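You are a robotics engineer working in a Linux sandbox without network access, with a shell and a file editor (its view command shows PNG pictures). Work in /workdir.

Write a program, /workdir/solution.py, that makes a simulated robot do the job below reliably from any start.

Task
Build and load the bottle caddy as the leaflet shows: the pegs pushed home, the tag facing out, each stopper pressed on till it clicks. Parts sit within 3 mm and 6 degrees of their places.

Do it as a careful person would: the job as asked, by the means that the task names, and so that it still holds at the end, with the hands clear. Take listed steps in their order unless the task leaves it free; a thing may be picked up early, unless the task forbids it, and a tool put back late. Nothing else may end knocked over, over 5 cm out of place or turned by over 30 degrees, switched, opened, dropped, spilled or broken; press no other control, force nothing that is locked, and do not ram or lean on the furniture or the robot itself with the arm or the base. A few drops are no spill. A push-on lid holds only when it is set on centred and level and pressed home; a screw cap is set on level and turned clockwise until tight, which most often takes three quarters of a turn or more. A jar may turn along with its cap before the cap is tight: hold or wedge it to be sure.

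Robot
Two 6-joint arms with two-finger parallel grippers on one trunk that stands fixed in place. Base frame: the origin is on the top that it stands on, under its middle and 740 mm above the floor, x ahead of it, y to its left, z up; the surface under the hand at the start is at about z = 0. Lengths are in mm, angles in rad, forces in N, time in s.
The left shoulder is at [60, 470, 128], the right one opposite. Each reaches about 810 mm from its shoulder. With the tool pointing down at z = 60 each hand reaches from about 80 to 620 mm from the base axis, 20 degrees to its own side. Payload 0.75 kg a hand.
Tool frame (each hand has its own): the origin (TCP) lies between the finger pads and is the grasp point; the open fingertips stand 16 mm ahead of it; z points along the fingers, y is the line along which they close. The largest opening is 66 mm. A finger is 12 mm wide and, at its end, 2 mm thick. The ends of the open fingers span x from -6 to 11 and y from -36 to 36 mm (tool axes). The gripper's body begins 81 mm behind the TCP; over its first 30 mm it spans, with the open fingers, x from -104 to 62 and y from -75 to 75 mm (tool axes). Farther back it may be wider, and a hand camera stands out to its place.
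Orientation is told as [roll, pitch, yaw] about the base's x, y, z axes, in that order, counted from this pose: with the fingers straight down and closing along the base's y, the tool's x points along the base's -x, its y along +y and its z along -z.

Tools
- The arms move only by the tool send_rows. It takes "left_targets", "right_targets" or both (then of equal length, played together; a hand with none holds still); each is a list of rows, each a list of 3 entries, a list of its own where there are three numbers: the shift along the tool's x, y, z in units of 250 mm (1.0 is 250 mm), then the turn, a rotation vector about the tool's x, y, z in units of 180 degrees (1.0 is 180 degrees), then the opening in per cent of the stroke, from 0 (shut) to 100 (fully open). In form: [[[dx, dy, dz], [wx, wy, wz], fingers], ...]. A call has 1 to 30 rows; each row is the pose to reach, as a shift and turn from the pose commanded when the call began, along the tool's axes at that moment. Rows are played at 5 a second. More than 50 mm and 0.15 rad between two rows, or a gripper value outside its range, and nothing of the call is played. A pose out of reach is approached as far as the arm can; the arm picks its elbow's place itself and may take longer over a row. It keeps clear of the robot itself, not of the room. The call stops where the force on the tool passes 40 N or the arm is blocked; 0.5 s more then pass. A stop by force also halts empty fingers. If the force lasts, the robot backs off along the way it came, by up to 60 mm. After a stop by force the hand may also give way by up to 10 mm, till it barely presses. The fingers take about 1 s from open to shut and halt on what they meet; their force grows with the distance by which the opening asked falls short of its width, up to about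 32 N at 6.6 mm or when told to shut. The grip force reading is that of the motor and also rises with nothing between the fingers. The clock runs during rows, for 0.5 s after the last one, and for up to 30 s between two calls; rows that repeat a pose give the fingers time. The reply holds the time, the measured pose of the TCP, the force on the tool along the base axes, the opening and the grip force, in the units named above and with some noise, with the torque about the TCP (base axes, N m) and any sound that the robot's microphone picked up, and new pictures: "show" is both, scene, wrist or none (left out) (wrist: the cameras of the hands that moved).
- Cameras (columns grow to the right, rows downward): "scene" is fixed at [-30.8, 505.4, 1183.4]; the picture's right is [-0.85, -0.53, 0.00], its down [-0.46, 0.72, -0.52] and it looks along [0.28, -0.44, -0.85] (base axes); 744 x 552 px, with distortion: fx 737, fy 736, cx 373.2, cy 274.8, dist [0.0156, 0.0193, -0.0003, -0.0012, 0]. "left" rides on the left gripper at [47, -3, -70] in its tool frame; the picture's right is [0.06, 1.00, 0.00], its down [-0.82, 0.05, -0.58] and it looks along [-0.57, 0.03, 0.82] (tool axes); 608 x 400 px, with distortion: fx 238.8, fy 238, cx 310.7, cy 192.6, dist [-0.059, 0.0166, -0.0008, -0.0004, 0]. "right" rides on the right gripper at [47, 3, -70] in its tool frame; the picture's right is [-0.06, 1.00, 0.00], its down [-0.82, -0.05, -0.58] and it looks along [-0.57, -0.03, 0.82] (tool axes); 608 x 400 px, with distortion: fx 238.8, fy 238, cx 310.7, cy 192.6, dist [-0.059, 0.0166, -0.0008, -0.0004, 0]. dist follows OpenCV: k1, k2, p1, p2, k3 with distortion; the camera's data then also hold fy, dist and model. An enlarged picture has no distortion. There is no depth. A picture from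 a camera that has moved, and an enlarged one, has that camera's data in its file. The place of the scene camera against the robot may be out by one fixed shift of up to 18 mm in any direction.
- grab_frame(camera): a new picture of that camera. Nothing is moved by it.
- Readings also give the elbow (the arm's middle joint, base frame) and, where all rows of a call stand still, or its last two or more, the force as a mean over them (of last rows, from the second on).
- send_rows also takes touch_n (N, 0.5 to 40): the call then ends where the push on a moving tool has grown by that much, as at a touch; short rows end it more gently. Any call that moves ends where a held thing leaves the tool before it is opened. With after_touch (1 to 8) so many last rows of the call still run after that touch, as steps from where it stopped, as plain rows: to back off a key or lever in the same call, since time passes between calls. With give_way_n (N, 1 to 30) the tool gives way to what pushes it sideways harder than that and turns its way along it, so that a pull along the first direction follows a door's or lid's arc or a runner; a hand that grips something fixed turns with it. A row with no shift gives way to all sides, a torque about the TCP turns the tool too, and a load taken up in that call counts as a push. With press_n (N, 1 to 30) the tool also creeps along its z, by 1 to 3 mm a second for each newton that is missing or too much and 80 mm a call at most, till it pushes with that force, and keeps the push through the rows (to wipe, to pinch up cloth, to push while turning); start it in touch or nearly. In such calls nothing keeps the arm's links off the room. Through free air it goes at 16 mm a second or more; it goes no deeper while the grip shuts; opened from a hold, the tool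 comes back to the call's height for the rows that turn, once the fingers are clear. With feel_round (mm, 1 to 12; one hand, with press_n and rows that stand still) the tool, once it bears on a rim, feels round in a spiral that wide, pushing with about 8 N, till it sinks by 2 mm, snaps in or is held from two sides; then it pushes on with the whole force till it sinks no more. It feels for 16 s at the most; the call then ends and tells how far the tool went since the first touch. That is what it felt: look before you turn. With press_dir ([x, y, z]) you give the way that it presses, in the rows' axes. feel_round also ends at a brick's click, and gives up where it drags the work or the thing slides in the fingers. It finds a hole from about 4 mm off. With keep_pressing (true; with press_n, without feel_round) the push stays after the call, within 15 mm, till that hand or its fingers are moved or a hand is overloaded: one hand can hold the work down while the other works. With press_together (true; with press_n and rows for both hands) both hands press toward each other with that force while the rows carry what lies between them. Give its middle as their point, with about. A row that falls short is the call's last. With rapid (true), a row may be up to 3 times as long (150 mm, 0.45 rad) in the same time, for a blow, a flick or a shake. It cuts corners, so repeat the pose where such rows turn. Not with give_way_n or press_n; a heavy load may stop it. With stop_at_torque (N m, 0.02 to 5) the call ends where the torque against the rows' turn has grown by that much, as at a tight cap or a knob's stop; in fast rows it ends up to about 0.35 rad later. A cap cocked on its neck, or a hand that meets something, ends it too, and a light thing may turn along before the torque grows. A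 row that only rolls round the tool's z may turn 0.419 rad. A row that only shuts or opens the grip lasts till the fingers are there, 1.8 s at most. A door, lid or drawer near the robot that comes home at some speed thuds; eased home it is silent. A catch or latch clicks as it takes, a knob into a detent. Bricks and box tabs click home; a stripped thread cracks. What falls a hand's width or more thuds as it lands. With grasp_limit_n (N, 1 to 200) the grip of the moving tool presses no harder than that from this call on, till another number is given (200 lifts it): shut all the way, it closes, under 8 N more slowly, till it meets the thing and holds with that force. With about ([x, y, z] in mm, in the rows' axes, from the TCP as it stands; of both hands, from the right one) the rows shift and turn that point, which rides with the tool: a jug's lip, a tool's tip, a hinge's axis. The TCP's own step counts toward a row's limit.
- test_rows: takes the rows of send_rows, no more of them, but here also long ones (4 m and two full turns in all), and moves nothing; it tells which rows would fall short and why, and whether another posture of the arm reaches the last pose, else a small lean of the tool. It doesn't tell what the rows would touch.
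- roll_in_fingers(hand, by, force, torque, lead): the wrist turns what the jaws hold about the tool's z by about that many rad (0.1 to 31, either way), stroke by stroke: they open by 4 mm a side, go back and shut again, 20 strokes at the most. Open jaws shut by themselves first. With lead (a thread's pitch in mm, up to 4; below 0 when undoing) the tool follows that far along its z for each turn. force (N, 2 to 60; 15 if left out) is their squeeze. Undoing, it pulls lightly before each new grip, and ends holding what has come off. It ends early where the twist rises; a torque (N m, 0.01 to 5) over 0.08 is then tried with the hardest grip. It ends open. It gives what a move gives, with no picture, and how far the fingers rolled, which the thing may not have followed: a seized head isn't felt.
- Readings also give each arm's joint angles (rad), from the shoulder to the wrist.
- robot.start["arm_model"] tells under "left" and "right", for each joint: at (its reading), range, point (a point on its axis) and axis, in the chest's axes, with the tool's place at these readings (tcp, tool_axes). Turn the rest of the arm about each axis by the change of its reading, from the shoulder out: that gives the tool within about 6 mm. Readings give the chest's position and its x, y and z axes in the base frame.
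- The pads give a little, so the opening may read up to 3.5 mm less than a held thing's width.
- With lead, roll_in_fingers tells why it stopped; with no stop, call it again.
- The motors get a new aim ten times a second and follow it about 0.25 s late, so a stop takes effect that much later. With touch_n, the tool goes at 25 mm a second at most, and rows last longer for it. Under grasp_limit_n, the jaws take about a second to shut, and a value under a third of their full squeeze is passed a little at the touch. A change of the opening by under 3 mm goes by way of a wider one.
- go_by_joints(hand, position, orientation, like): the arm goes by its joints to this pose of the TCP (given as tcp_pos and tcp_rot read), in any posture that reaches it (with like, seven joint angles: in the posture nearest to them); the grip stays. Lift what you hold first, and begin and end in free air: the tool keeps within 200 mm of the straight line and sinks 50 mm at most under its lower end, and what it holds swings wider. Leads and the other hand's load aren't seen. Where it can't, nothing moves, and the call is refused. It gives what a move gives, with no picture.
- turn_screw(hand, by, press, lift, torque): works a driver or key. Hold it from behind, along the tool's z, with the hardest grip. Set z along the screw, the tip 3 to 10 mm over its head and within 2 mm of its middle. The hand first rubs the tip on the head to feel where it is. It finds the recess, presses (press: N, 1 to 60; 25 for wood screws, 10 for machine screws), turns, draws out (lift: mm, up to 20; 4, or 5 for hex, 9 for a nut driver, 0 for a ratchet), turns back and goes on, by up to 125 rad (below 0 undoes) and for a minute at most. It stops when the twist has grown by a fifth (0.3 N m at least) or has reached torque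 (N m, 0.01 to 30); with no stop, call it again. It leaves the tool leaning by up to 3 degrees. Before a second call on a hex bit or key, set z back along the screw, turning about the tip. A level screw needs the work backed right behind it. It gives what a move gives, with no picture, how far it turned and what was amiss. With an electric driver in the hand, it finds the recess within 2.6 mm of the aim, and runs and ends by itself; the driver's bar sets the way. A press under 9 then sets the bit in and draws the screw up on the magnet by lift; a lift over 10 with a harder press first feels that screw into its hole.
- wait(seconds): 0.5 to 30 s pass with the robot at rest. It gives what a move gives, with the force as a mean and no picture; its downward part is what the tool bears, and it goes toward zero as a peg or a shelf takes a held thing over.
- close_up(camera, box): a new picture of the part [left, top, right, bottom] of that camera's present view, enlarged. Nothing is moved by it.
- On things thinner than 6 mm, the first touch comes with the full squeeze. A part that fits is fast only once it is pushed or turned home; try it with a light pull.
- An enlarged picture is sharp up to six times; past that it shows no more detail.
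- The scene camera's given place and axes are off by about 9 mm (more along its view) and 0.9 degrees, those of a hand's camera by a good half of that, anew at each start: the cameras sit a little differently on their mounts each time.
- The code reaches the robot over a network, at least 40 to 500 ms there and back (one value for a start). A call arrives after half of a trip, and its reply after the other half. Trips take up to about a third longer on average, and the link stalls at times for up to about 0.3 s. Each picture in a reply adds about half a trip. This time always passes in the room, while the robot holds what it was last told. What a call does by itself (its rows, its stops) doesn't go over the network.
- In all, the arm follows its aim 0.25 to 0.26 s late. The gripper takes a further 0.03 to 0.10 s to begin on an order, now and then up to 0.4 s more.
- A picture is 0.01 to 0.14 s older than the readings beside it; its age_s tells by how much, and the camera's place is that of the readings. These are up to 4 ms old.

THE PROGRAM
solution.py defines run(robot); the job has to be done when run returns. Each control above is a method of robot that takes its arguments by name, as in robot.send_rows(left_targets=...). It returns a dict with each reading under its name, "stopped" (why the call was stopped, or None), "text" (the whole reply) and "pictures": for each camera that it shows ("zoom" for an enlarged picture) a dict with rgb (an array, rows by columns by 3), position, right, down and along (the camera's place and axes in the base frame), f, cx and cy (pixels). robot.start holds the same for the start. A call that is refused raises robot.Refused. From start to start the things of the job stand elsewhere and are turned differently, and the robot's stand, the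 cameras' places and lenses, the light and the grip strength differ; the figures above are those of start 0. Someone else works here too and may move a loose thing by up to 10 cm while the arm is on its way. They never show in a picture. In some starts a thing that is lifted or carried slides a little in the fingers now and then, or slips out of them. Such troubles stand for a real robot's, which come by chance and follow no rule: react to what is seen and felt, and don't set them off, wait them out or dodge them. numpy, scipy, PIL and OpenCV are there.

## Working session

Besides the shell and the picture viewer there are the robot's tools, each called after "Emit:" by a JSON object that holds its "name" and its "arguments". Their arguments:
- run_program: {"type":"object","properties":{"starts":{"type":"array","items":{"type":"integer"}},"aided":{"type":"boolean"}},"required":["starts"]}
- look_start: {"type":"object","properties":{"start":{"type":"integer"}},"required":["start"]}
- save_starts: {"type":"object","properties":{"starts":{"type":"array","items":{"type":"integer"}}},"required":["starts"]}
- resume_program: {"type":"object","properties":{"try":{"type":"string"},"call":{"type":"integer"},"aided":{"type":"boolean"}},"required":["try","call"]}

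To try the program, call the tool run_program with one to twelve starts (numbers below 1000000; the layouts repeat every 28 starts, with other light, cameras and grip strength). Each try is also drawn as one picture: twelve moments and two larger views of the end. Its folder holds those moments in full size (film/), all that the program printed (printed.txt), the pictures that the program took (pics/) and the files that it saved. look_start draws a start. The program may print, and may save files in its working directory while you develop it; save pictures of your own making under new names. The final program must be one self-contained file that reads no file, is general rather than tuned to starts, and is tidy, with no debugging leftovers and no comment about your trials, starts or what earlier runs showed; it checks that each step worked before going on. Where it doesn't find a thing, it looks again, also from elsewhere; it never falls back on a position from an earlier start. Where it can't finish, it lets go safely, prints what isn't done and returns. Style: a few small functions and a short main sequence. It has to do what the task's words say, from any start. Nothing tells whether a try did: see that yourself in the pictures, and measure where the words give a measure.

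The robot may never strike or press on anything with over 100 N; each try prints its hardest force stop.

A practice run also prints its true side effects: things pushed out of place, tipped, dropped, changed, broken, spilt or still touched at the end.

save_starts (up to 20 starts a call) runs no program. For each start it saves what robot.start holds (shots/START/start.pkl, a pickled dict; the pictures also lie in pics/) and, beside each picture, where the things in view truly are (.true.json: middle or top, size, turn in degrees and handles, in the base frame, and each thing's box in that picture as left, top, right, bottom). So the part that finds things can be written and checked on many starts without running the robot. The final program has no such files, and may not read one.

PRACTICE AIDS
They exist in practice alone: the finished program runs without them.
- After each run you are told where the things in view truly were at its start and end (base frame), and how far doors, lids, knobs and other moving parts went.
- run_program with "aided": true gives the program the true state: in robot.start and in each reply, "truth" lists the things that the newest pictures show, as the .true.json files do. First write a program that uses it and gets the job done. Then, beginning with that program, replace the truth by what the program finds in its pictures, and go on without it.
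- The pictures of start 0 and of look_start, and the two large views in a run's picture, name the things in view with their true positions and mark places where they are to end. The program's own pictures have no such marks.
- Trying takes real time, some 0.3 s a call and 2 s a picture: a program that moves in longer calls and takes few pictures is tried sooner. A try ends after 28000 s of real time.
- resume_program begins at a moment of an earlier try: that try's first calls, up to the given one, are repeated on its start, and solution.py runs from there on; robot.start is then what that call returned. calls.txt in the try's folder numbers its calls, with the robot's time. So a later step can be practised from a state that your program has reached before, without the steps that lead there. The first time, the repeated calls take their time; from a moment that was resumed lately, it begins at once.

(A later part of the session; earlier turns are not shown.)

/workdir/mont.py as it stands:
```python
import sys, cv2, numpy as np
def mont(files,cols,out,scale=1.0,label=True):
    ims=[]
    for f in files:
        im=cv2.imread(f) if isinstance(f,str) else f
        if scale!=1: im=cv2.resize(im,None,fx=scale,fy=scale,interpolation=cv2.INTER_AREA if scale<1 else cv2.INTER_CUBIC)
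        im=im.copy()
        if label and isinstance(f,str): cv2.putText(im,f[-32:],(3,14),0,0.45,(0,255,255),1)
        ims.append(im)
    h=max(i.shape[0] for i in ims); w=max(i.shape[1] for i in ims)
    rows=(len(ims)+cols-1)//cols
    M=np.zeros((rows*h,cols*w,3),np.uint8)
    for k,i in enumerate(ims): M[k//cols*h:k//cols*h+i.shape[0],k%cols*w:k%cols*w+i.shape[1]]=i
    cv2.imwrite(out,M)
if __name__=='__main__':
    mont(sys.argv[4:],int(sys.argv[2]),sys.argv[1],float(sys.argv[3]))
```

Emit:
{"name": "run_program", "arguments": {"starts": [127,141,142,147,163,164,165,166,167,151,161,153]}}

```text
start 127: the program ran to its end; ended at 1089 s after 780 calls; force stops 0; side effects: none; picture: runs/024_start127/film.png
truly, at the start (base frame, mm): bottle caddy middle [310.0, 30.0, 43.0], turned -165.0 degrees; cross divider middle [425.0, 251.0, 41.0], turned -14.0 degrees; handle board middle [478.0, 238.0, 92.0], turned -104.0 degrees; chalk tag middle [377.0, 263.0, 39.0], turned -104.0 degrees; locking peg middle [570.0, 330.0, 9.0], turned -23.0 degrees; locking peg middle [207.0, 467.0, 9.0], turned -59.0 degrees; small brown bottle middle [461.0, -234.0, 89.0], turned -65.0 degrees; small brown bottle middle [159.0, -186.0, 89.0], turned 15.0 degrees; small green bottle middle [484.0, -77.0, 89.0], turned -10.0 degrees; small green bottle middle [598.0, -298.0, 89.0], turned -122.0 degrees; yellow stopper middle [428.0, -143.0, 14.0], turned -169.0 degrees; yellow stopper middle [301.0, -147.0, 14.0], turned 53.0 degrees; white stopper middle [272.0, -490.0, 14.0], turned -48.0 degrees; white stopper middle [510.0, -463.0, 14.0], turned 117.0 degrees; stopper block middle [338.0, -365.0, 8.0], turned -90.0 degrees; slotted board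 stand middle [429.0, 250.0, 15.0], turned -104.0 degrees
truly, at the end (base frame, mm): bottle caddy middle [287.0, 37.0, 43.0], turned -150.0 degrees; cross divider middle [290.0, 33.0, 41.0], turned 30.0 degrees; handle board middle [289.0, 33.0, 92.0], turned 30.0 degrees; chalk tag middle [248.0, 103.0, 53.0], turned -150.0 degrees; locking peg middle [353.0, 71.0, 68.0], turned -150.0 degrees; locking peg middle [225.0, -5.0, 68.0], turned 29.0 degrees; small brown bottle middle [276.0, -15.0, 97.0], turned -18.0 degrees; small brown bottle middle [299.0, 79.0, 97.0], turned 17.0 degrees; small green bottle middle [337.0, 19.0, 97.0], turned 23.0 degrees; small green bottle middle [242.0, 47.0, 97.0], turned -64.0 degrees; yellow stopper middle [276.0, -15.0, 191.0], turned 165.0 degrees; yellow stopper middle [299.0, 79.0, 191.0], turned -18.0 degrees; white stopper middle [337.0, 19.0, 191.0], turned -151.0 degrees; white stopper middle [242.0, 47.0, 191.0], turned 106.0 degrees; stopper block middle [338.0, -365.0, 8.0], turned -90.0 degrees; dial thermometer middle [338.0, 775.0, 43.0], turned -90.0 degrees
bottle: the green bottle doesn't sit right
bottle: the green bottle doesn't sit right

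start 141: the program ran to its end; ended at 1146 s after 671 calls; force stops 0; side effects: none; picture: runs/024_start141/film.png
truly, at the start (base frame, mm): bottle caddy middle [229.0, 10.0, 43.0], turned 178.0 degrees; cross divider middle [233.0, 312.0, 41.0], turned -8.0 degrees; handle board middle [287.0, 304.0, 92.0], turned -98.0 degrees; chalk tag middle [184.0, 319.0, 39.0], turned -98.0 degrees; locking peg middle [144.0, 169.0, 9.0], turned 143.0 degrees; locking peg middle [274.0, 150.0, 9.0], turned 19.0 degrees; small brown bottle middle [441.0, -197.0, 89.0], turned 155.0 degrees; small brown bottle middle [114.0, -124.0, 89.0], turned 14.0 degrees; small green bottle middle [400.0, -448.0, 89.0], turned -62.0 degrees; small green bottle middle [344.0, -204.0, 89.0], turned 49.0 degrees; yellow stopper middle [300.0, -118.0, 14.0], turned 89.0 degrees; yellow stopper middle [165.0, -283.0, 14.0], turned -119.0 degrees; white stopper middle [218.0, -167.0, 14.0], turned 13.0 degrees; white stopper middle [79.0, -352.0, 14.0], turned 66.0 degrees; leaflet middle [474.0, 151.0, 133.0], turned -80.0 degrees; slotted board stand middle [238.0, 311.0, 15.0], turned -98.0 degrees
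truly, at the end (base frame, mm): bottle caddy middle [228.0, 21.0, 43.0], turned 168.0 degrees; cross divider middle [228.0, 17.0, 41.0], turned 168.0 degrees; handle board middle [228.0, 17.0, 92.0], turned -12.0 degrees; chalk tag middle [245.0, 96.0, 53.0], turned 168.0 degrees; locking peg middle [155.0, 33.0, 68.0], turned -12.0 degrees; small brown bottle middle [186.0, -10.0, 97.0], turned -165.0 degrees; small brown bottle middle [267.0, 45.0, 97.0], turned 10.0 degrees; small green bottle middle [251.0, -26.0, 97.0], turned 1.0 degrees; small green bottle middle [203.0, 61.0, 97.0], turned 45.0 degrees; yellow stopper middle [267.0, 46.0, 191.0], turned 46.0 degrees; yellow stopper middle [186.0, -10.0, 191.0], turned 152.0 degrees; white stopper middle [203.0, 61.0, 191.0], turned 118.0 degrees; white stopper middle [251.0, -26.0, 191.0], turned -133.0 degrees; stopper block middle [238.0, -365.0, 8.0], turned -90.0 degrees; slotted board stand middle [236.0, 311.0, 15.0], turned -99.0 degrees; leaflet middle [474.0, 151.0, 133.0], turned -80.0 degrees

start 142: the program ran to its end; ended at 1016 s after 646 calls; force stops 0; side effects: none; picture: runs/024_start142/film.png
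truly, at the start (base frame, mm): bottle caddy middle [187.0, 56.0, 43.0], turned -97.0 degrees; cross divider middle [261.0, 267.0, 41.0], turned -6.0 degrees; handle board middle [315.0, 262.0, 92.0], turned -96.0 degrees; chalk tag middle [212.0, 273.0, 39.0], turned -96.0 degrees; locking peg middle [37.0, 228.0, 9.0], turned 47.0 degrees; locking peg middle [64.0, 320.0, 9.0], turned -3.0 degrees; small brown bottle middle [315.0, -100.0, 89.0], turned -175.0 degrees; small brown bottle middle [67.0, -119.0, 89.0], turned -85.0 degrees; small green bottle middle [268.0, -242.0, 89.0], turned -67.0 degrees; small green bottle middle [350.0, -454.0, 89.0], turned 108.0 degrees; yellow stopper middle [525.0, -261.0, 14.0], turned -39.0 degrees; white stopper middle [196.0, -98.0, 14.0], turned -44.0 degrees; white stopper middle [417.0, -263.0, 14.0], turned 1.0 degrees; leaflet middle [484.0, 5.0, 133.0], turned -89.0 degrees; stopper block middle [238.0, -365.0, 8.0], turned -90.0 degrees; slotted board stand middle [266.0, 267.0, 15.0], turned -96.0 degrees
truly, at the end (base frame, mm): bottle caddy middle [190.0, 50.0, 43.0], turned -99.0 degrees; cross divider middle [193.0, 50.0, 41.0], turned -99.0 degrees; handle board middle [194.0, 50.0, 92.0], turned -99.0 degrees; chalk tag middle [114.0, 63.0, 53.0], turned -99.0 degrees; locking peg middle [182.0, -24.0, 68.0], turned 81.0 degrees; small brown bottle middle [224.0, 11.0, 97.0], turned -176.0 degrees; small brown bottle middle [162.0, 87.0, 97.0], turned -62.0 degrees; small green bottle middle [237.0, 76.0, 97.0], turned -60.0 degrees; small green bottle middle [153.0, 22.0, 97.0], turned 170.0 degrees; yellow stopper middle [162.0, 87.0, 191.0], turned -51.0 degrees; yellow stopper middle [224.0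, 11.0, 191.0], turned 134.0 degrees; white stopper middle [237.0, 76.0, 191.0], turned -111.0 degrees; white stopper middle [153.0, 22.0, 191.0], turned -7.0 degrees; stopper block middle [238.0, -365.0, 8.0], turned -90.0 degrees; slotted board stand middle [261.0, 268.0, 15.0], turned -97.0 degrees; dial thermometer middle [238.0, 775.0, 43.0], turned -90.0 degrees
bottle: the green bottle doesn't sit right

start 147: the program ran to its end; ended at 445 s after 253 calls; force stops 0; side effects: none; picture: runs/024_start147/film.png
truly, at the start (base frame, mm): bottle caddy middle [272.0, -18.0, 43.0], turned -116.0 degrees; cross divider middle [328.0, 276.0, 41.0], turned 2.0 degrees; handle board middle [383.0, 278.0, 92.0], turned -88.0 degrees; chalk tag middle [279.0, 274.0, 39.0], turned -88.0 degrees; locking peg middle [187.0, 466.0, 9.0], turned -148.0 degrees; locking peg middle [423.0, 100.0, 9.0], turned 32.0 degrees; small brown bottle middle [209.0, -188.0, 89.0], turned 3.0 degrees; small brown bottle middle [388.0, -196.0, 89.0], turned 52.0 degrees; small green bottle middle [462.0, -287.0, 89.0], turned 105.0 degrees; small green bottle middle [302.0, -479.0, 89.0], turned -97.0 degrees; yellow stopper middle [422.0, -47.0, 14.0], turned 50.0 degrees; yellow stopper middle [361.0, -291.0, 14.0], turned 57.0 degrees; white stopper middle [399.0, -422.0, 14.0], turned -20.0 degrees; white stopper middle [84.0, -192.0, 14.0], turned -2.0 degrees; stopper block middle [338.0, -365.0, 8.0], turned -90.0 degrees; slotted board stand middle [333.0, 276.0, 15.0], turned -88.0 degrees
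truly, at the end (base frame, mm): bottle caddy middle [258.0, -17.0, 43.0], turned -145.0 degrees; cross divider middle [260.0, -20.0, 41.0], turned 35.0 degrees; handle board middle [260.0, -20.0, 92.0], turned -145.0 degrees; chalk tag middle [277.0, 274.0, 39.0], turned -88.0 degrees; locking peg middle [207.0, 256.0, 9.0], turned 56.0 degrees; locking peg middle [325.0, 26.0, 67.0], turned -143.0 degrees; small brown bottle middle [308.0, -126.0, 26.0], turned -64.0 degrees; small brown bottle middle [388.0, -196.0, 89.0], turned 52.0 degrees; small green bottle middle [462.0, -287.0, 89.0], turned 105.0 degrees; small green bottle middle [302.0, -479.0, 89.0], turned -97.0 degrees; yellow stopper middle [422.0, -47.0, 14.0], turned 50.0 degrees; yellow stopper middle [361.0, -291.0, 14.0], turned 57.0 degrees; white stopper middle [399.0, -422.0, 14.0], turned -20.0 degrees; white stopper middle [84.0, -192.0, 14.0], turned -2.0 degrees; slotted board stand middle [332.0, 276.0, 15.0], turned -88.0 degrees; thermometer block middle [338.0, 775.0, 33.0], turned -90.0 degrees
peg: the left arm falls short
peg: the right arm was held up on its way: None
Stopped, as the brown bottle can't be found. Not done: peg, tag, bottle, bottle, bottle, bottle, stopper, stopper, stopper, stopper.

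start 163: the program ran to its end; ended at 210 s after 86 calls; force stops 0; side effects: none; picture: runs/024_start163/film.png
truly, at the start (base frame, mm): bottle caddy middle [221.0, -48.0, 43.0], turned -138.0 degrees; cross divider middle [439.0, 264.0, 41.0], turned 12.0 degrees; handle board middle [493.0, 275.0, 92.0], turned -78.0 degrees; chalk tag middle [391.0, 253.0, 39.0], turned -78.0 degrees; locking peg middle [430.0, 47.0, 9.0], turned -174.0 degrees; locking peg middle [352.0, 470.0, 9.0], turned 159.0 degrees; small brown bottle middle [420.0, -179.0, 89.0], turned -40.0 degrees; small brown bottle middle [124.0, -309.0, 89.0], turned -104.0 degrees; small green bottle middle [427.0, -35.0, 89.0], turned -116.0 degrees; small green bottle middle [468.0, -279.0, 89.0], turned 116.0 degrees; yellow stopper middle [243.0, -272.0, 14.0], turned -91.0 degrees; yellow stopper middle [298.0, -436.0, 14.0], turned 155.0 degrees; white stopper middle [355.0, -304.0, 14.0], turned -159.0 degrees; leaflet middle [642.0, 40.0, 133.0], turned -90.0 degrees; slotted board stand middle [444.0, 265.0, 15.0], turned -78.0 degrees; stopper block middle [338.0, -365.0, 8.0], turned -90.0 degrees
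truly, at the end (base frame, mm): bottle caddy middle [221.0, -48.0, 43.0], turned -138.0 degrees; cross divider middle [438.0, 276.0, 41.0], turned 12.0 degrees; handle board middle [494.0, 275.0, 92.0], turned -78.0 degrees; locking peg middle [430.0, 47.0, 9.0], turned -174.0 degrees; locking peg middle [352.0, 470.0, 9.0], turned 159.0 degrees; small brown bottle middle [420.0, -179.0, 89.0], turned -40.0 degrees; small brown bottle middle [124.0, -309.0, 89.0], turned -104.0 degrees; small green bottle middle [427.0, -35.0, 89.0], turned -116.0 degrees; small green bottle middle [468.0, -279.0, 89.0], turned 116.0 degrees; yellow stopper middle [243.0, -272.0, 14.0], turned -91.0 degrees; yellow stopper middle [298.0, -436.0, 14.0], turned 155.0 degrees; white stopper middle [355.0, -304.0, 14.0], turned -159.0 degrees; white stopper middle [583.0, -270.0, 14.0], turned -161.0 degrees; stopper block middle [338.0, -365.0, 8.0], turned -90.0 degrees; slotted board stand middle [445.0, 265.0, 15.0], turned -78.0 degrees; dial thermometer middle [338.0, 775.0, 43.0], turned -90.0 degrees
divider: the left arm was held up on its way: stopped in row 1 (left hand): the held thing left the tool; the commanded pose is now the measured one
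divider: the divider was not where it had been
divider: the divider was not where it had been
divider: the divider was not where it had been
divider: no hand can bring the part to its place
divider: no hand can bring the part to its place
divider: no hand can bring the part to its place
divider: no hand can bring the part to its place
Stopped, as too many attempts went wrong. Not done: divider, handle, peg, peg, tag, bottle, bottle, bottle, bottle, stopper, stopper, stopper, stopper.

start 164: the program ran to its end; ended at 1024 s after 692 calls; force stops 0; side effects: none; picture: runs/024_start164/film.png
truly, at the start (base frame, mm): bottle caddy middle [189.0, 80.0, 43.0], turned -150.0 degrees; cross divider middle [334.0, 301.0, 41.0], turned 0.0 degrees; handle board middle [389.0, 300.0, 92.0], turned -90.0 degrees; chalk tag middle [285.0, 301.0, 39.0], turned -90.0 degrees; locking peg middle [485.0, 340.0, 9.0], turned 2.0 degrees; locking peg middle [388.0, 60.0, 9.0], turned 13.0 degrees; small brown bottle middle [366.0, -57.0, 89.0], turned -115.0 degrees; small brown bottle middle [277.0, -472.0, 89.0], turned -161.0 degrees; small green bottle middle [464.0, 56.0, 89.0], turned 66.0 degrees; small green bottle middle [60.0, -260.0, 89.0], turned 173.0 degrees; yellow stopper middle [251.0, -160.0, 14.0], turned -19.0 degrees; yellow stopper middle [276.0, -95.0, 14.0], turned 155.0 degrees; white stopper middle [474.0, -397.0, 14.0], turned -31.0 degrees; white stopper middle [189.0, -162.0, 14.0], turned 29.0 degrees; stopper block middle [338.0, -365.0, 8.0], turned -90.0 degrees; leaflet middle [624.0, 22.0, 133.0], turned -89.0 degrees
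truly, at the end (base frame, mm): bottle caddy middle [164.0, 61.0, 43.0], turned -126.0 degrees; cross divider middle [167.0, 59.0, 41.0], turned 54.0 degrees; handle board middle [168.0, 58.0, 92.0], turned 53.0 degrees; chalk tag middle [104.0, 107.0, 53.0], turned -127.0 degrees; locking peg middle [212.0, 119.0, 68.0], turned -127.0 degrees; locking peg middle [123.0, 0.0, 68.0], turned 52.0 degrees; small brown bottle middle [157.0, 106.0, 97.0], turned -111.0 degrees; small brown bottle middle [177.0, 11.0, 97.0], turned -76.0 degrees; small green bottle middle [118.0, 53.0, 97.0], turned 39.0 degrees; small green bottle middle [217.0, 65.0, 97.0], turned 157.0 degrees; yellow stopper middle [177.0, 11.0, 191.0], turned 103.0 degrees; yellow stopper middle [157.0, 106.0, 191.0], turned 118.0 degrees; white stopper middle [217.0, 65.0, 191.0], turned 125.0 degrees; white stopper middle [118.0, 53.0, 191.0], turned 144.0 degrees; stopper block middle [338.0, -365.0, 8.0], turned -90.0 degrees; slotted board stand middle [338.0, 301.0, 15.0], turned -90.0 degrees
peg: the peg doesn't find its hole
bottle: the right arm was held up on its way: stopped in row 1 (right hand): the held thing left the tool; the commanded pose is now the measured one

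start 165: the program ran to its end; ended at 1665 s after 857 calls; force stops 0; side effects: none; picture: runs/024_start165/film.png
truly, at the start (base frame, mm): bottle caddy middle [365.0, 48.0, 43.0], turned 115.0 degrees; cross divider middle [425.0, 281.0, 41.0], turned 28.0 degrees; handle board middle [473.0, 307.0, 92.0], turned -62.0 degrees; chalk tag middle [381.0, 257.0, 39.0], turned -62.0 degrees; locking peg middle [223.0, 161.0, 9.0], turned 67.0 degrees; locking peg middle [223.0, 226.0, 9.0], turned -153.0 degrees; small brown bottle middle [161.0, 74.0, 89.0], turned 96.0 degrees; small brown bottle middle [383.0, -274.0, 89.0], turned 100.0 degrees; small green bottle middle [323.0, -154.0, 89.0], turned -3.0 degrees; small green bottle middle [501.0, -453.0, 89.0], turned -112.0 degrees; yellow stopper middle [257.0, -218.0, 14.0], turned 104.0 degrees; yellow stopper middle [202.0, -429.0, 14.0], turned 30.0 degrees; white stopper middle [194.0, -251.0, 14.0], turned 108.0 degrees; white stopper middle [408.0, -161.0, 14.0], turned 15.0 degrees; stopper block middle [338.0, -365.0, 8.0], turned -90.0 degrees; slotted board stand middle [429.0, 283.0, 15.0], turned -62.0 degrees
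truly, at the end (base frame, mm): bottle caddy middle [369.0, 48.0, 43.0], turned 115.0 degrees; cross divider middle [365.0, 47.0, 41.0], turned 115.0 degrees; handle board middle [365.0, 46.0, 92.0], turned -65.0 degrees; chalk tag middle [438.0, 82.0, 53.0], turned 115.0 degrees; locking peg middle [334.0, 114.0, 68.0], turned -65.0 degrees; locking peg middle [398.0, -21.0, 68.0], turned 116.0 degrees; small brown bottle middle [413.0, 29.0, 97.0], turned 137.0 degrees; small brown bottle middle [317.0, 62.0, 97.0], turned 148.0 degrees; small green bottle middle [385.0, 91.0, 97.0], turned -11.0 degrees; small green bottle middle [346.0, 2.0, 97.0], turned -70.0 degrees; yellow stopper middle [436.0, 62.0, 96.0], turned 123.0 degrees; yellow stopper middle [202.0, -429.0, 14.0], turned 30.0 degrees; white stopper middle [194.0, -251.0, 14.0], turned 108.0 degrees; white stopper middle [385.0, 91.0, 191.0], turned -29.0 degrees; stopper block middle [338.0, -365.0, 8.0], turned -90.0 degrees; slotted board stand middle [429.0, 283.0, 15.0], turned -62.0 degrees
bottle: the brown bottle doesn't sit right
bottle: the brown bottle doesn't sit right
bottle: the brown bottle doesn't sit right
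bottle: the brown bottle was not where it had been
stopper: the yellow stopper isn't seen in its place
stopper: the yellow stopper isn't seen in its place
stopper: the yellow stopper isn't seen in its place
stopper: the yellow stopper isn't seen in its place
stopper: the yellow stopper isn't seen in its place
stopper: the yellow stopper isn't seen in its place
stopper: the yellow stopper isn't seen in its place
stopper: the yellow stopper isn't seen in its place
Stopped, as too many attempts went wrong. Not done: stopper, stopper, stopper.

start 166: the program ran to its end; ended at 997 s after 598 calls; force stops 0; side effects: none; picture: runs/024_start166/film.png
truly, at the start (base frame, mm): bottle caddy middle [295.0, 59.0, 43.0], turned -75.0 degrees; cross divider middle [394.0, 258.0, 41.0], turned 5.0 degrees; handle board middle [449.0, 263.0, 92.0], turned -85.0 degrees; chalk tag middle [345.0, 254.0, 39.0], turned -85.0 degrees; locking peg middle [247.0, 430.0, 9.0], turned -16.0 degrees; locking peg middle [132.0, 252.0, 9.0], turned -39.0 degrees; small brown bottle middle [125.0, -45.0, 89.0], turned -15.0 degrees; small brown bottle middle [454.0, -117.0, 89.0], turned 68.0 degrees; small green bottle middle [195.0, -459.0, 89.0], turned -33.0 degrees; small green bottle middle [447.0, -271.0, 89.0], turned -16.0 degrees; yellow stopper middle [489.0, -345.0, 14.0], turned 82.0 degrees; yellow stopper middle [159.0, -198.0, 14.0], turned -80.0 degrees; white stopper middle [107.0, -153.0, 14.0], turned -122.0 degrees; white stopper middle [371.0, -231.0, 14.0], turned 170.0 degrees; stopper block middle [338.0, -365.0, 8.0], turned -90.0 degrees; slotted board stand middle [399.0, 259.0, 15.0], turned -85.0 degrees
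truly, at the end (base frame, mm): bottle caddy middle [298.0, 56.0, 43.0], turned -74.0 degrees; cross divider middle [301.0, 56.0, 41.0], turned 106.0 degrees; handle board middle [301.0, 56.0, 92.0], turned -74.0 degrees; chalk tag middle [224.0, 35.0, 53.0], turned -75.0 degrees; locking peg middle [322.0, -14.0, 68.0], turned 107.0 degrees; locking peg middle [281.0, 128.0, 68.0], turned -73.0 degrees; small brown bottle middle [257.0, 78.0, 97.0], turned 5.0 degrees; small brown bottle middle [346.0, 34.0, 97.0], turned 87.0 degrees; small green bottle middle [276.0, 15.0, 97.0], turned 56.0 degrees; small green bottle middle [327.0, 98.0, 97.0], turned 100.0 degrees; yellow stopper middle [257.0, 78.0, 191.0], turned -146.0 degrees; yellow stopper middle [346.0, 34.0, 191.0], turned -180.0 degrees; white stopper middle [327.0, 98.0, 191.0], turned -91.0 degrees; white stopper middle [276.0, 15.0, 191.0], turned 115.0 degrees; stopper block middle [338.0, -365.0, 8.0], turned -90.0 degrees; slotted board stand middle [395.0, 259.0, 15.0], turned -84.0 degrees
peg: the right arm was held up on its way: None

start 167: the program ran to its end; ended at 955 s after 614 calls; force stops 0; side effects: none; picture: runs/024_start167/film.png
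truly, at the start (base frame, mm): bottle caddy middle [324.0, 76.0, 43.0], turned -174.0 degrees; cross divider middle [345.0, 258.0, 41.0], turned 2.0 degrees; handle board middle [400.0, 261.0, 92.0], turned -88.0 degrees; chalk tag middle [296.0, 256.0, 39.0], turned -88.0 degrees; locking peg middle [467.0, 168.0, 9.0], turned 167.0 degrees; locking peg middle [168.0, 254.0, 9.0], turned -128.0 degrees; small brown bottle middle [146.0, -148.0, 89.0], turned 128.0 degrees; small brown bottle middle [248.0, -462.0, 89.0], turned -100.0 degrees; small green bottle middle [165.0, -254.0, 89.0], turned -126.0 degrees; small green bottle middle [445.0, -140.0, 89.0], turned 112.0 degrees; yellow stopper middle [344.0, -87.0, 14.0], turned 58.0 degrees; yellow stopper middle [541.0, -283.0, 14.0], turned -106.0 degrees; white stopper middle [426.0, -54.0, 14.0], turned 164.0 degrees; white stopper middle [410.0, -224.0, 14.0], turned -114.0 degrees; slotted board stand middle [350.0, 259.0, 15.0], turned -88.0 degrees; stopper block middle [338.0, -365.0, 8.0], turned -90.0 degrees
truly, at the end (base frame, mm): bottle caddy middle [322.0, 63.0, 43.0], turned -162.0 degrees; cross divider middle [323.0, 59.0, 41.0], turned 18.0 degrees; handle board middle [323.0, 59.0, 92.0], turned 18.0 degrees; chalk tag middle [298.0, 136.0, 53.0], turned -162.0 degrees; locking peg middle [253.0, 36.0, 68.0], turned 17.0 degrees; small brown bottle middle [341.0, 102.0, 97.0], turned 139.0 degrees; small brown bottle middle [303.0, 14.0, 97.0], turned -50.0 degrees; small green bottle middle [366.0, 35.0, 97.0], turned -152.0 degrees; small green bottle middle [281.0, 85.0, 97.0], turned 113.0 degrees; yellow stopper middle [341.0, 102.0, 191.0], turned -5.0 degrees; yellow stopper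 middle [303.0, 14.0, 191.0], turned -100.0 degrees; white stopper middle [366.0, 35.0, 191.0], turned 124.0 degrees; white stopper middle [281.0, 85.0, 191.0], turned -132.0 degrees; stopper block middle [338.0, -365.0, 8.0], turned -90.0 degrees; slotted board stand middle [345.0, 259.0, 15.0], turned -87.0 degrees; dial thermometer middle [338.0, 775.0, 43.0], turned -90.0 degrees

start 151: the program ran to its end; ended at 998 s after 610 calls; force stops 0; side effects: none; picture: runs/024_start151/film.png
truly, at the start (base frame, mm): bottle caddy middle [255.0, 97.0, 43.0], turned -93.0 degrees; cross divider middle [284.0, 283.0, 41.0], turned 20.0 degrees; handle board middle [336.0, 302.0, 92.0], turned -70.0 degrees; chalk tag middle [238.0, 266.0, 39.0], turned -70.0 degrees; locking peg middle [451.0, 212.0, 9.0], turned -130.0 degrees; locking peg middle [236.0, 536.0, 9.0], turned -99.0 degrees; small brown bottle middle [530.0, -282.0, 89.0], turned -146.0 degrees; small brown bottle middle [66.0, -72.0, 89.0], turned 90.0 degrees; small green bottle middle [231.0, -135.0, 89.0], turned 110.0 degrees; small green bottle middle [417.0, 103.0, 89.0], turned -20.0 degrees; yellow stopper middle [190.0, -228.0, 14.0], turned 33.0 degrees; yellow stopper middle [173.0, -54.0, 14.0], turned 40.0 degrees; white stopper middle [545.0, -145.0, 14.0], turned -93.0 degrees; white stopper middle [125.0, -302.0, 14.0], turned -123.0 degrees; slotted board stand middle [289.0, 285.0, 15.0], turned -70.0 degrees; leaflet middle [597.0, 160.0, 133.0], turned -89.0 degrees
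truly, at the end (base frame, mm): bottle caddy middle [272.0, 108.0, 43.0], turned -90.0 degrees; cross divider middle [276.0, 108.0, 41.0], turned -90.0 degrees; handle board middle [276.0, 108.0, 92.0], turned -90.0 degrees; chalk tag middle [196.0, 108.0, 53.0], turned -90.0 degrees; locking peg middle [276.0, 182.0, 68.0], turned -89.0 degrees; locking peg middle [276.0, 34.0, 68.0], turned 91.0 degrees; small brown bottle middle [313.0, 73.0, 97.0], turned -45.0 degrees; small brown bottle middle [240.0, 140.0, 97.0], turned 141.0 degrees; small green bottle middle [240.0, 76.0, 97.0], turned 155.0 degrees; small green bottle middle [314.0, 140.0, 97.0], turned -14.0 degrees; yellow stopper middle [313.0, 73.0, 191.0], turned 128.0 degrees; yellow stopper middle [240.0, 140.0, 191.0], turned 84.0 degrees; white stopper middle [314.0, 140.0, 191.0], turned -122.0 degrees; white stopper middle [240.0, 76.0, 191.0], turned 9.0 degrees; stopper block middle [288.0, -315.0, 8.0], turned -90.0 degrees; slotted board stand middle [287.0, 285.0, 15.0], turned -71.0 degrees

start 161: the program ran to its end; ended at 1101 s after 619 calls; force stops 0; side effects: none; picture: runs/024_start161/film.png
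truly, at the start (base frame, mm): bottle caddy middle [199.0, 54.0, 43.0], turned 37.0 degrees; cross divider middle [323.0, 293.0, 41.0], turned 9.0 degrees; handle board middle [377.0, 301.0, 92.0], turned -81.0 degrees; chalk tag middle [274.0, 285.0, 39.0], turned -81.0 degrees; locking peg middle [107.0, 273.0, 9.0], turned -161.0 degrees; locking peg middle [261.0, 463.0, 9.0], turned -41.0 degrees; small brown bottle middle [359.0, -136.0, 89.0], turned 89.0 degrees; small brown bottle middle [536.0, -184.0, 89.0], turned -165.0 degrees; small green bottle middle [432.0, -426.0, 89.0], turned -26.0 degrees; small green bottle middle [383.0, -9.0, 89.0], turned -58.0 degrees; yellow stopper middle [300.0, -206.0, 14.0], turned 154.0 degrees; yellow stopper middle [167.0, -117.0, 14.0], turned -88.0 degrees; white stopper middle [347.0, -432.0, 14.0], turned -52.0 degrees; white stopper middle [271.0, -145.0, 14.0], turned -120.0 degrees; leaflet middle [592.0, 90.0, 133.0], turned -90.0 degrees; slotted board stand middle [328.0, 294.0, 15.0], turned -81.0 degrees
truly, at the end (base frame, mm): bottle caddy middle [182.0, 37.0, 43.0], turned 36.0 degrees; cross divider middle [179.0, 40.0, 41.0], turned 36.0 degrees; handle board middle [180.0, 40.0, 92.0], turned -144.0 degrees; chalk tag middle [226.0, -25.0, 53.0], turned 37.0 degrees; locking peg middle [119.0, -4.0, 68.0], turned 35.0 degrees; small brown bottle middle [185.0, 89.0, 97.0], turned 103.0 degrees; small brown bottle middle [174.0, -8.0, 97.0], turned -107.0 degrees; small green bottle middle [228.0, 31.0, 97.0], turned 44.0 degrees; small green bottle middle [131.0, 48.0, 97.0], turned -80.0 degrees; yellow stopper middle [174.0, -8.0, 191.0], turned -125.0 degrees; yellow stopper middle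 [185.0, 89.0, 191.0], turned -158.0 degrees; white stopper middle [131.0, 48.0, 191.0], turned 110.0 degrees; white stopper middle [228.0, 31.0, 191.0], turned -16.0 degrees; slotted board stand middle [327.0, 294.0, 15.0], turned -81.0 degrees; stopper block middle [264.0, -272.0, 8.0], turned -114.0 degrees; dial thermometer middle [288.0, 825.0, 43.0], turned -90.0 degrees
stopper: the white stopper was not where it had been

start 153: the program ran to its end; ended at 1012 s after 688 calls; force stops 0; side effects: none; picture: runs/024_start153/film.png
truly, at the start (base frame, mm): bottle caddy middle [318.0, 27.0, 43.0], turned -97.0 degrees; cross divider middle [374.0, 309.0, 41.0], turned -28.0 degrees; handle board middle [423.0, 283.0, 92.0], turned -118.0 degrees; chalk tag middle [331.0, 333.0, 39.0], turned -118.0 degrees; locking peg middle [205.0, 287.0, 9.0], turned 90.0 degrees; locking peg middle [457.0, 173.0, 9.0], turned 43.0 degrees; small brown bottle middle [311.0, -115.0, 89.0], turned 38.0 degrees; small brown bottle middle [185.0, -137.0, 89.0], turned 24.0 degrees; small green bottle middle [81.0, -159.0, 89.0], turned 12.0 degrees; small green bottle middle [121.0, 32.0, 89.0], turned 23.0 degrees; yellow stopper middle [390.0, -148.0, 14.0], turned 13.0 degrees; yellow stopper middle [415.0, -440.0, 14.0], turned -7.0 degrees; white stopper middle [388.0, -455.0, 14.0], turned 162.0 degrees; white stopper middle [466.0, -102.0, 14.0], turned -46.0 degrees; slotted board stand middle [379.0, 307.0, 15.0], turned -118.0 degrees; leaflet middle [618.0, 140.0, 133.0], turned -91.0 degrees
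truly, at the end (base frame, mm): bottle caddy middle [359.0, 29.0, 43.0], turned -67.0 degrees; cross divider middle [363.0, 30.0, 41.0], turned 112.0 degrees; handle board middle [363.0, 30.0, 92.0], turned 113.0 degrees; chalk tag middle [289.0, -1.0, 53.0], turned -67.0 degrees; locking peg middle [392.0, -38.0, 68.0], turned 114.0 degrees; locking peg middle [335.0, 99.0, 68.0], turned -67.0 degrees; small brown bottle middle [317.0, 50.0, 97.0], turned 74.0 degrees; small brown bottle middle [410.0, 11.0, 97.0], turned 59.0 degrees; small green bottle middle [342.0, -13.0, 97.0], turned -21.0 degrees; small green bottle middle [384.0, 74.0, 97.0], turned 65.0 degrees; yellow stopper middle [317.0, 50.0, 191.0], turned -62.0 degrees; yellow stopper middle [410.0, 11.0, 191.0], turned -13.0 degrees; white stopper middle [342.0, -13.0, 191.0], turned 118.0 degrees; white stopper middle [384.0, 75.0, 191.0], turned -75.0 degrees; slotted board stand middle [373.0, 309.0, 15.0], turned -118.0 degrees; stopper block middle [439.0, -350.0, 8.0], turned -72.0 degrees
stopper: the yellow stopper was not where it had been
```

```bash
cd /workdir && cp solution.py /tmp/sol024.py; awk '/^== 3/,0' runs/024_start147/log.txt | grep -v "^o.*\(handle\|divider\)" | cut -c1-170 | head -50; sed -n '225,253p' runs/024_start147/calls.txt | cut -c1-150; grep -B6 -A4 "held up" runs/024_start166/log.txt | cut -c1-150
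```

```text
== 3 peg 174 cpu 45
SHIFT_CADDY right [ 71. -59. 85.] [-21. 9. -26.]
TAKE right caddy [275. -29. 43.] c175
o49 c180 caddy 0.93 /335 s1.7 [-1.8 -0.8 0.5 0.1 -0. 0.4]  
o50 c182 caddy 0.89 /357 s1.2 [-0.2 -0.3 0.1 0.1 -0.2 0. ]  
settle 0.6 in 0
c185 F [1. 4. 6.] 
c186 F [ -2. -13. -0.] 
c187 F [ -2. -12. -2.] 
o51 c189 caddy 0.91 /346 s0.5 [-0.7 -0.3 0.1 0.2 -0.1 0.3]  
TAKE left peg [184. 467. 9.] c190
o52 c194 peg 0.85 0.85 0.85 /102 s1.3 [-1.2 -0.4 -0.5 -0. 0.2 -0.1]  
o53 c196 peg 0.83 0.83 0.83 /102 s1.0 [-0.7 -0. -0. -0. 0.2 -0.1]  
KEYS {'left hand out of reach, approached as far as the arm can': "row 6 (row 6: the arm would meet the robot's body; short by 7.0 mm and 0.0 rad)"}
c198 F [1. 1. 5.]  EXTRA left hand out of reach, approached as far as the arm can: row 6 (row 6: the arm would meet the robot's body; short by 7.0 mm and 0.0 rad)
TROUBLE peg: the left arm falls short
TAKE left peg [184. 467. 9.] c203
o54 c207 peg 0.91 /128 s2.4 [-0.1 -0.3 -0.5 -0.2 -0.7 -0.1]  
o55 c209 peg 0.91 /129 s2.4 [ 0. 0. -0.3 -0.1 -0.8 -0. ]  
settle 0.6 in 0
c212 F [2. 0. 5.] 
o56 c214 peg 0.93 /76 s1.1 [ 1.1 -0. 0.2 -0.1 -1.9 -0. ]  rel [ 28.4 438.6 320.3 -176.7 -0. 2.9]
PUT_DOWN left peg [118. 143. 9.] 6.123233995736766e-17
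KEYS {'right hand out of reach, approached as far as the arm can': "row 11 (row 11: the arm can't take that pose from this posture; short by 4.0 mm and 0.017 rad)"}
c217 F [-1. -0. 6.]  EXTRA right hand out of reach, approached as far as the arm can: row 11 (row 11: the arm can't take that pose from this posture; short by 4.0 mm and 
TROUBLE peg: the right arm was held up on its way: None
SET_ASIDE
PUT_DOWN left peg [197. 246. 9.] 6.123233995736765e-17
o57 c223 peg 0.08 0.09 0.10 /78 s0.7 [ 7.3 -0.8 -0.4 -0.4 -4.2 -0.7] NOT SEEN rel [ 21.2 251.1 188.9 -20.4 0.8 -0.8]
c225 F [-1. -1. 6.] rel [ 59.4 252.1 191.7 -20.4 -0.5 0.1]
LET_GO peg tool y in caddy [-0.3 0.9] [ 59.4 252.1 191.7]
c226 F [ 0. -0. 4.] rel [ 60.1 252.2 191.6 -20.4 -0.5 -0.1]
LOOK_FOR brown bottle [ 209. -188. 89.] c229
LOOK not found brown bottle [ 209. -188. 89.] 0.00 2
c233 F [ 1. 2. -7.]  EXTRA right hand out of reach, approached as far as the arm can: row 6 (row 6: joint 5 at its end (1 is at the shoulder); short by 19.0 mm and 0.122 
LOOK not found brown bottle [ 209. -188. 89.] 0.00 3
c236 F [ -7. -8. -12.]  EXTRA right hand out of reach, approached as far as the arm can: row 1 (row 1: joint 5 at its end (1 is at the shoulder); short by 12.0 mm and 0.1
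LOOK not found brown bottle [ 209. -188. 89.] 0.00 4
c239 F [ -6. -8. -16.]  EXTRA right hand out of reach, approached as far as the arm can: row 4 (row 4: joint 5 at its end (1 is at the shoulder); short by 6.0 mm and 0.01
LOOK not found brown bottle [ 209. -188. 89.] 0.01 5
c242 F [2. 4. 1.]  EXTRA right hand out of reach, approached as far as the arm can: row 3 (row 3: joint 5 at its end (1 is at the shoulder); short by 3.0 mm and 0.052 rad
LOOK not found brown bottle [ 209. -188. 89.] 0.00 6
c245 F [ -3. -6. -15.]  EXTRA right hand out of reach, approached as far as the arm can: row 4 (row 4: joint 5 at its end (1 is at the shoulder); short by 8.0 mm and 0.08
LOOK not found brown bottle [ 209. -188. 89.] 0.02 7
c248 F [ 2. 3. -3.]  EXTRA right hand out of reach, approached as far as the arm can: row 2 (row 2: joint 5 at its end (1 is at the shoulder); short by 9.0 mm and 0.14 ra
LOOK not found brown bottle [ 209. -188. 89.] 0.03 8
TROUBLE Stopped, as the brown bottle can't be found. Not done: peg, tag, bottle, bottle, bottle, bottle, stopper, stopper, stopper, stopper.
c251 F [ 1. 2. -6.]  EXTRA right hand out of reach, approached as far as the arm can: row 2 (row 2: joint 3 at its end (1 is at the shoulder); short by 33.0 mm and 0.07 r
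c253 F [-5. -4. -5.]  EXTRA right hand out of reach, approached as far as the arm can: row 2 (row 2: joint 3, 5 at its end (1 is at the shoulder); short by 35.0 mm and 0.
== end 253 cpu 58
225 414.4 s send_rows
226 416.5 s send_rows
227 417.4 s send_rows
228 417.6 s grab_frame
229 418.3 s grab_frame
230 418.5 s grab_frame
231 423.5 s send_rows
232 425.5 s send_rows
233 425.6 s grab_frame
234 427.1 s go_by_joints
235 428.0 s send_rows
236 428.2 s grab_frame
237 430.0 s go_by_joints
238 431.5 s send_rows
239 431.7 s grab_frame
240 433.7 s go_by_joints
241 435.1 s send_rows
242 435.3 s grab_frame
243 437.2 s go_by_joints
244 438.7 s send_rows
245 438.9 s grab_frame
246 441.1 s send_rows
247 441.4 s grab_frame
248 443.7 s send_rows
249 445.0 s send_rows
o35 c170 peg 0.92 /120 s0.6 [-0.2 -0. 0.1 -0. -0.1 -0.1]  
settle 0.8 in 1
c174 F [ -2. -11. 1.] 
o36 c176 peg 0.90 /78 s1.0 [ 0.4 0.2 -1.8 -0.1 -0.5 0.1]  rel [ 33.8 155.5 167.5 -23.5 -0.8 -0.1]
KEYS {'right hand out of reach, approached as far as the arm can': "row 11 (row 11: the arm can't take that pose from this posture; short by 15.0 mm a
c178 F [1. 1. 3.] rel [-428.3 260. -268.6 12.7 -14.2 -29.5] EXTRA right hand out of reach, approached as far as the arm can: row 11 (row 11: the arm c
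TROUBLE peg: the right arm was held up on its way: None
o37 c183 caddy 1.00 /138 s1.3 [-1.1 -0.3 0.4 0.1 0. -0.3]  
o38 c186 caddy 0.96 /125 s0.6 [-2.2 -1. 0.1 -0. 0.1 -0. ]  
o38 c186 peg 0.96 /89 s2.6 [ 0.5 2.8 2.6 0.5 1.1 -0.6]  rel [ -4.4 -2.1 -55.6 -0.2 0.6 -1.1]
o39 c187 caddy 0.97 /71 s0.8 [ 0.2 -0.4 -0.2 0. 0. -0.1]  
```

View /workdir/runs/024_start147/film.png

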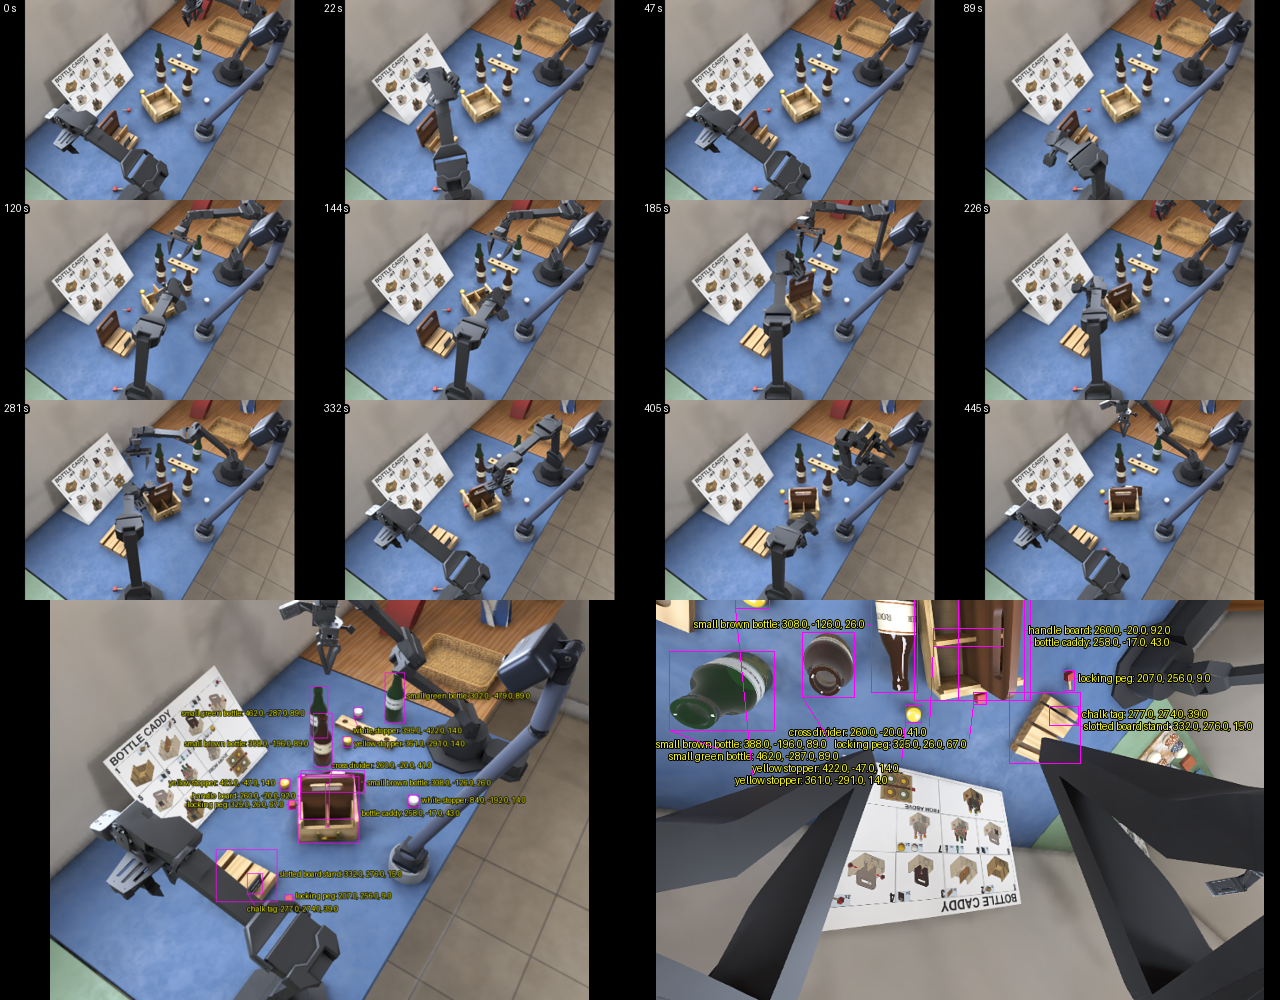

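```bash
cd /workdir; wc -l src/* dev/*.py; cat build.sh; cat brief.sh; ls runs | tail -15
```

```text
   110 src/a_geometry.py
   176 src/b_shapes.py
   156 src/c_vision.py
    99 src/d_kinematics.py
    86 src/e_world.py
   323 src/f_arm.py
    72 src/g_look.py
   231 src/h_find.py
   138 src/j_handle.py
   224 src/k_fit.py
   243 src/l_plan.py
   250 src/m_main.py
    83 dev/base.py
    11 dev/d0.py
    15 dev/d1.py
    22 dev/d2.py
     2 dev/d3.py
    17 dev/d4.py
    10 dev/d5.py
     9 dev/d6.py
    22 dev/d7.py
    18 dev/fake.py
    28 dev/m_all.py
    14 dev/m_body.py
    54 dev/m_common.py
    25 dev/m_div.py
    27 dev/m_gap.py
    33 dev/m_peg.py
     4 dev/sub.py
    44 dev/t1.py
    12 dev/t2.py
     6 dev/t3.py
    14 dev/t4.py
    32 dev/t5.py
    21 dev/t6.py
    19 dev/t7.py
  2650 total
#!/bin/bash
# build.sh [dev main]: solution.py from src (and a practice main, if given)
cd /workdir; cat src/*.py > solution.py
if [ -n "$1" ]; then sed -n '/^#DEV/,$p' dev/base.py >> solution.py; cat "$@" >> solution.py; fi
python3 -m py_compile solution.py
#!/bin/bash
for d in "$@"; do echo "## $d"; grep -E "^(==|RESULT|TROUBLE|SHIFT|PUT|MOVED|PRESS|LOOK)|NOT SEEN|EXTRA" $d/log.txt | sed 's/rel \[.*\] *EXTRA/EXTRA/' | cut -c1-130 | awk '{k=$0; gsub(/[-0-9. ]/,"",k); if(k!=p)print; p=k}'; done
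022_start162
023_start1
023_start15
024_start127
024_start141
024_start142
024_start147
024_start151
024_start153
024_start161
024_start163
024_start164
024_start165
024_start166
024_start167
```

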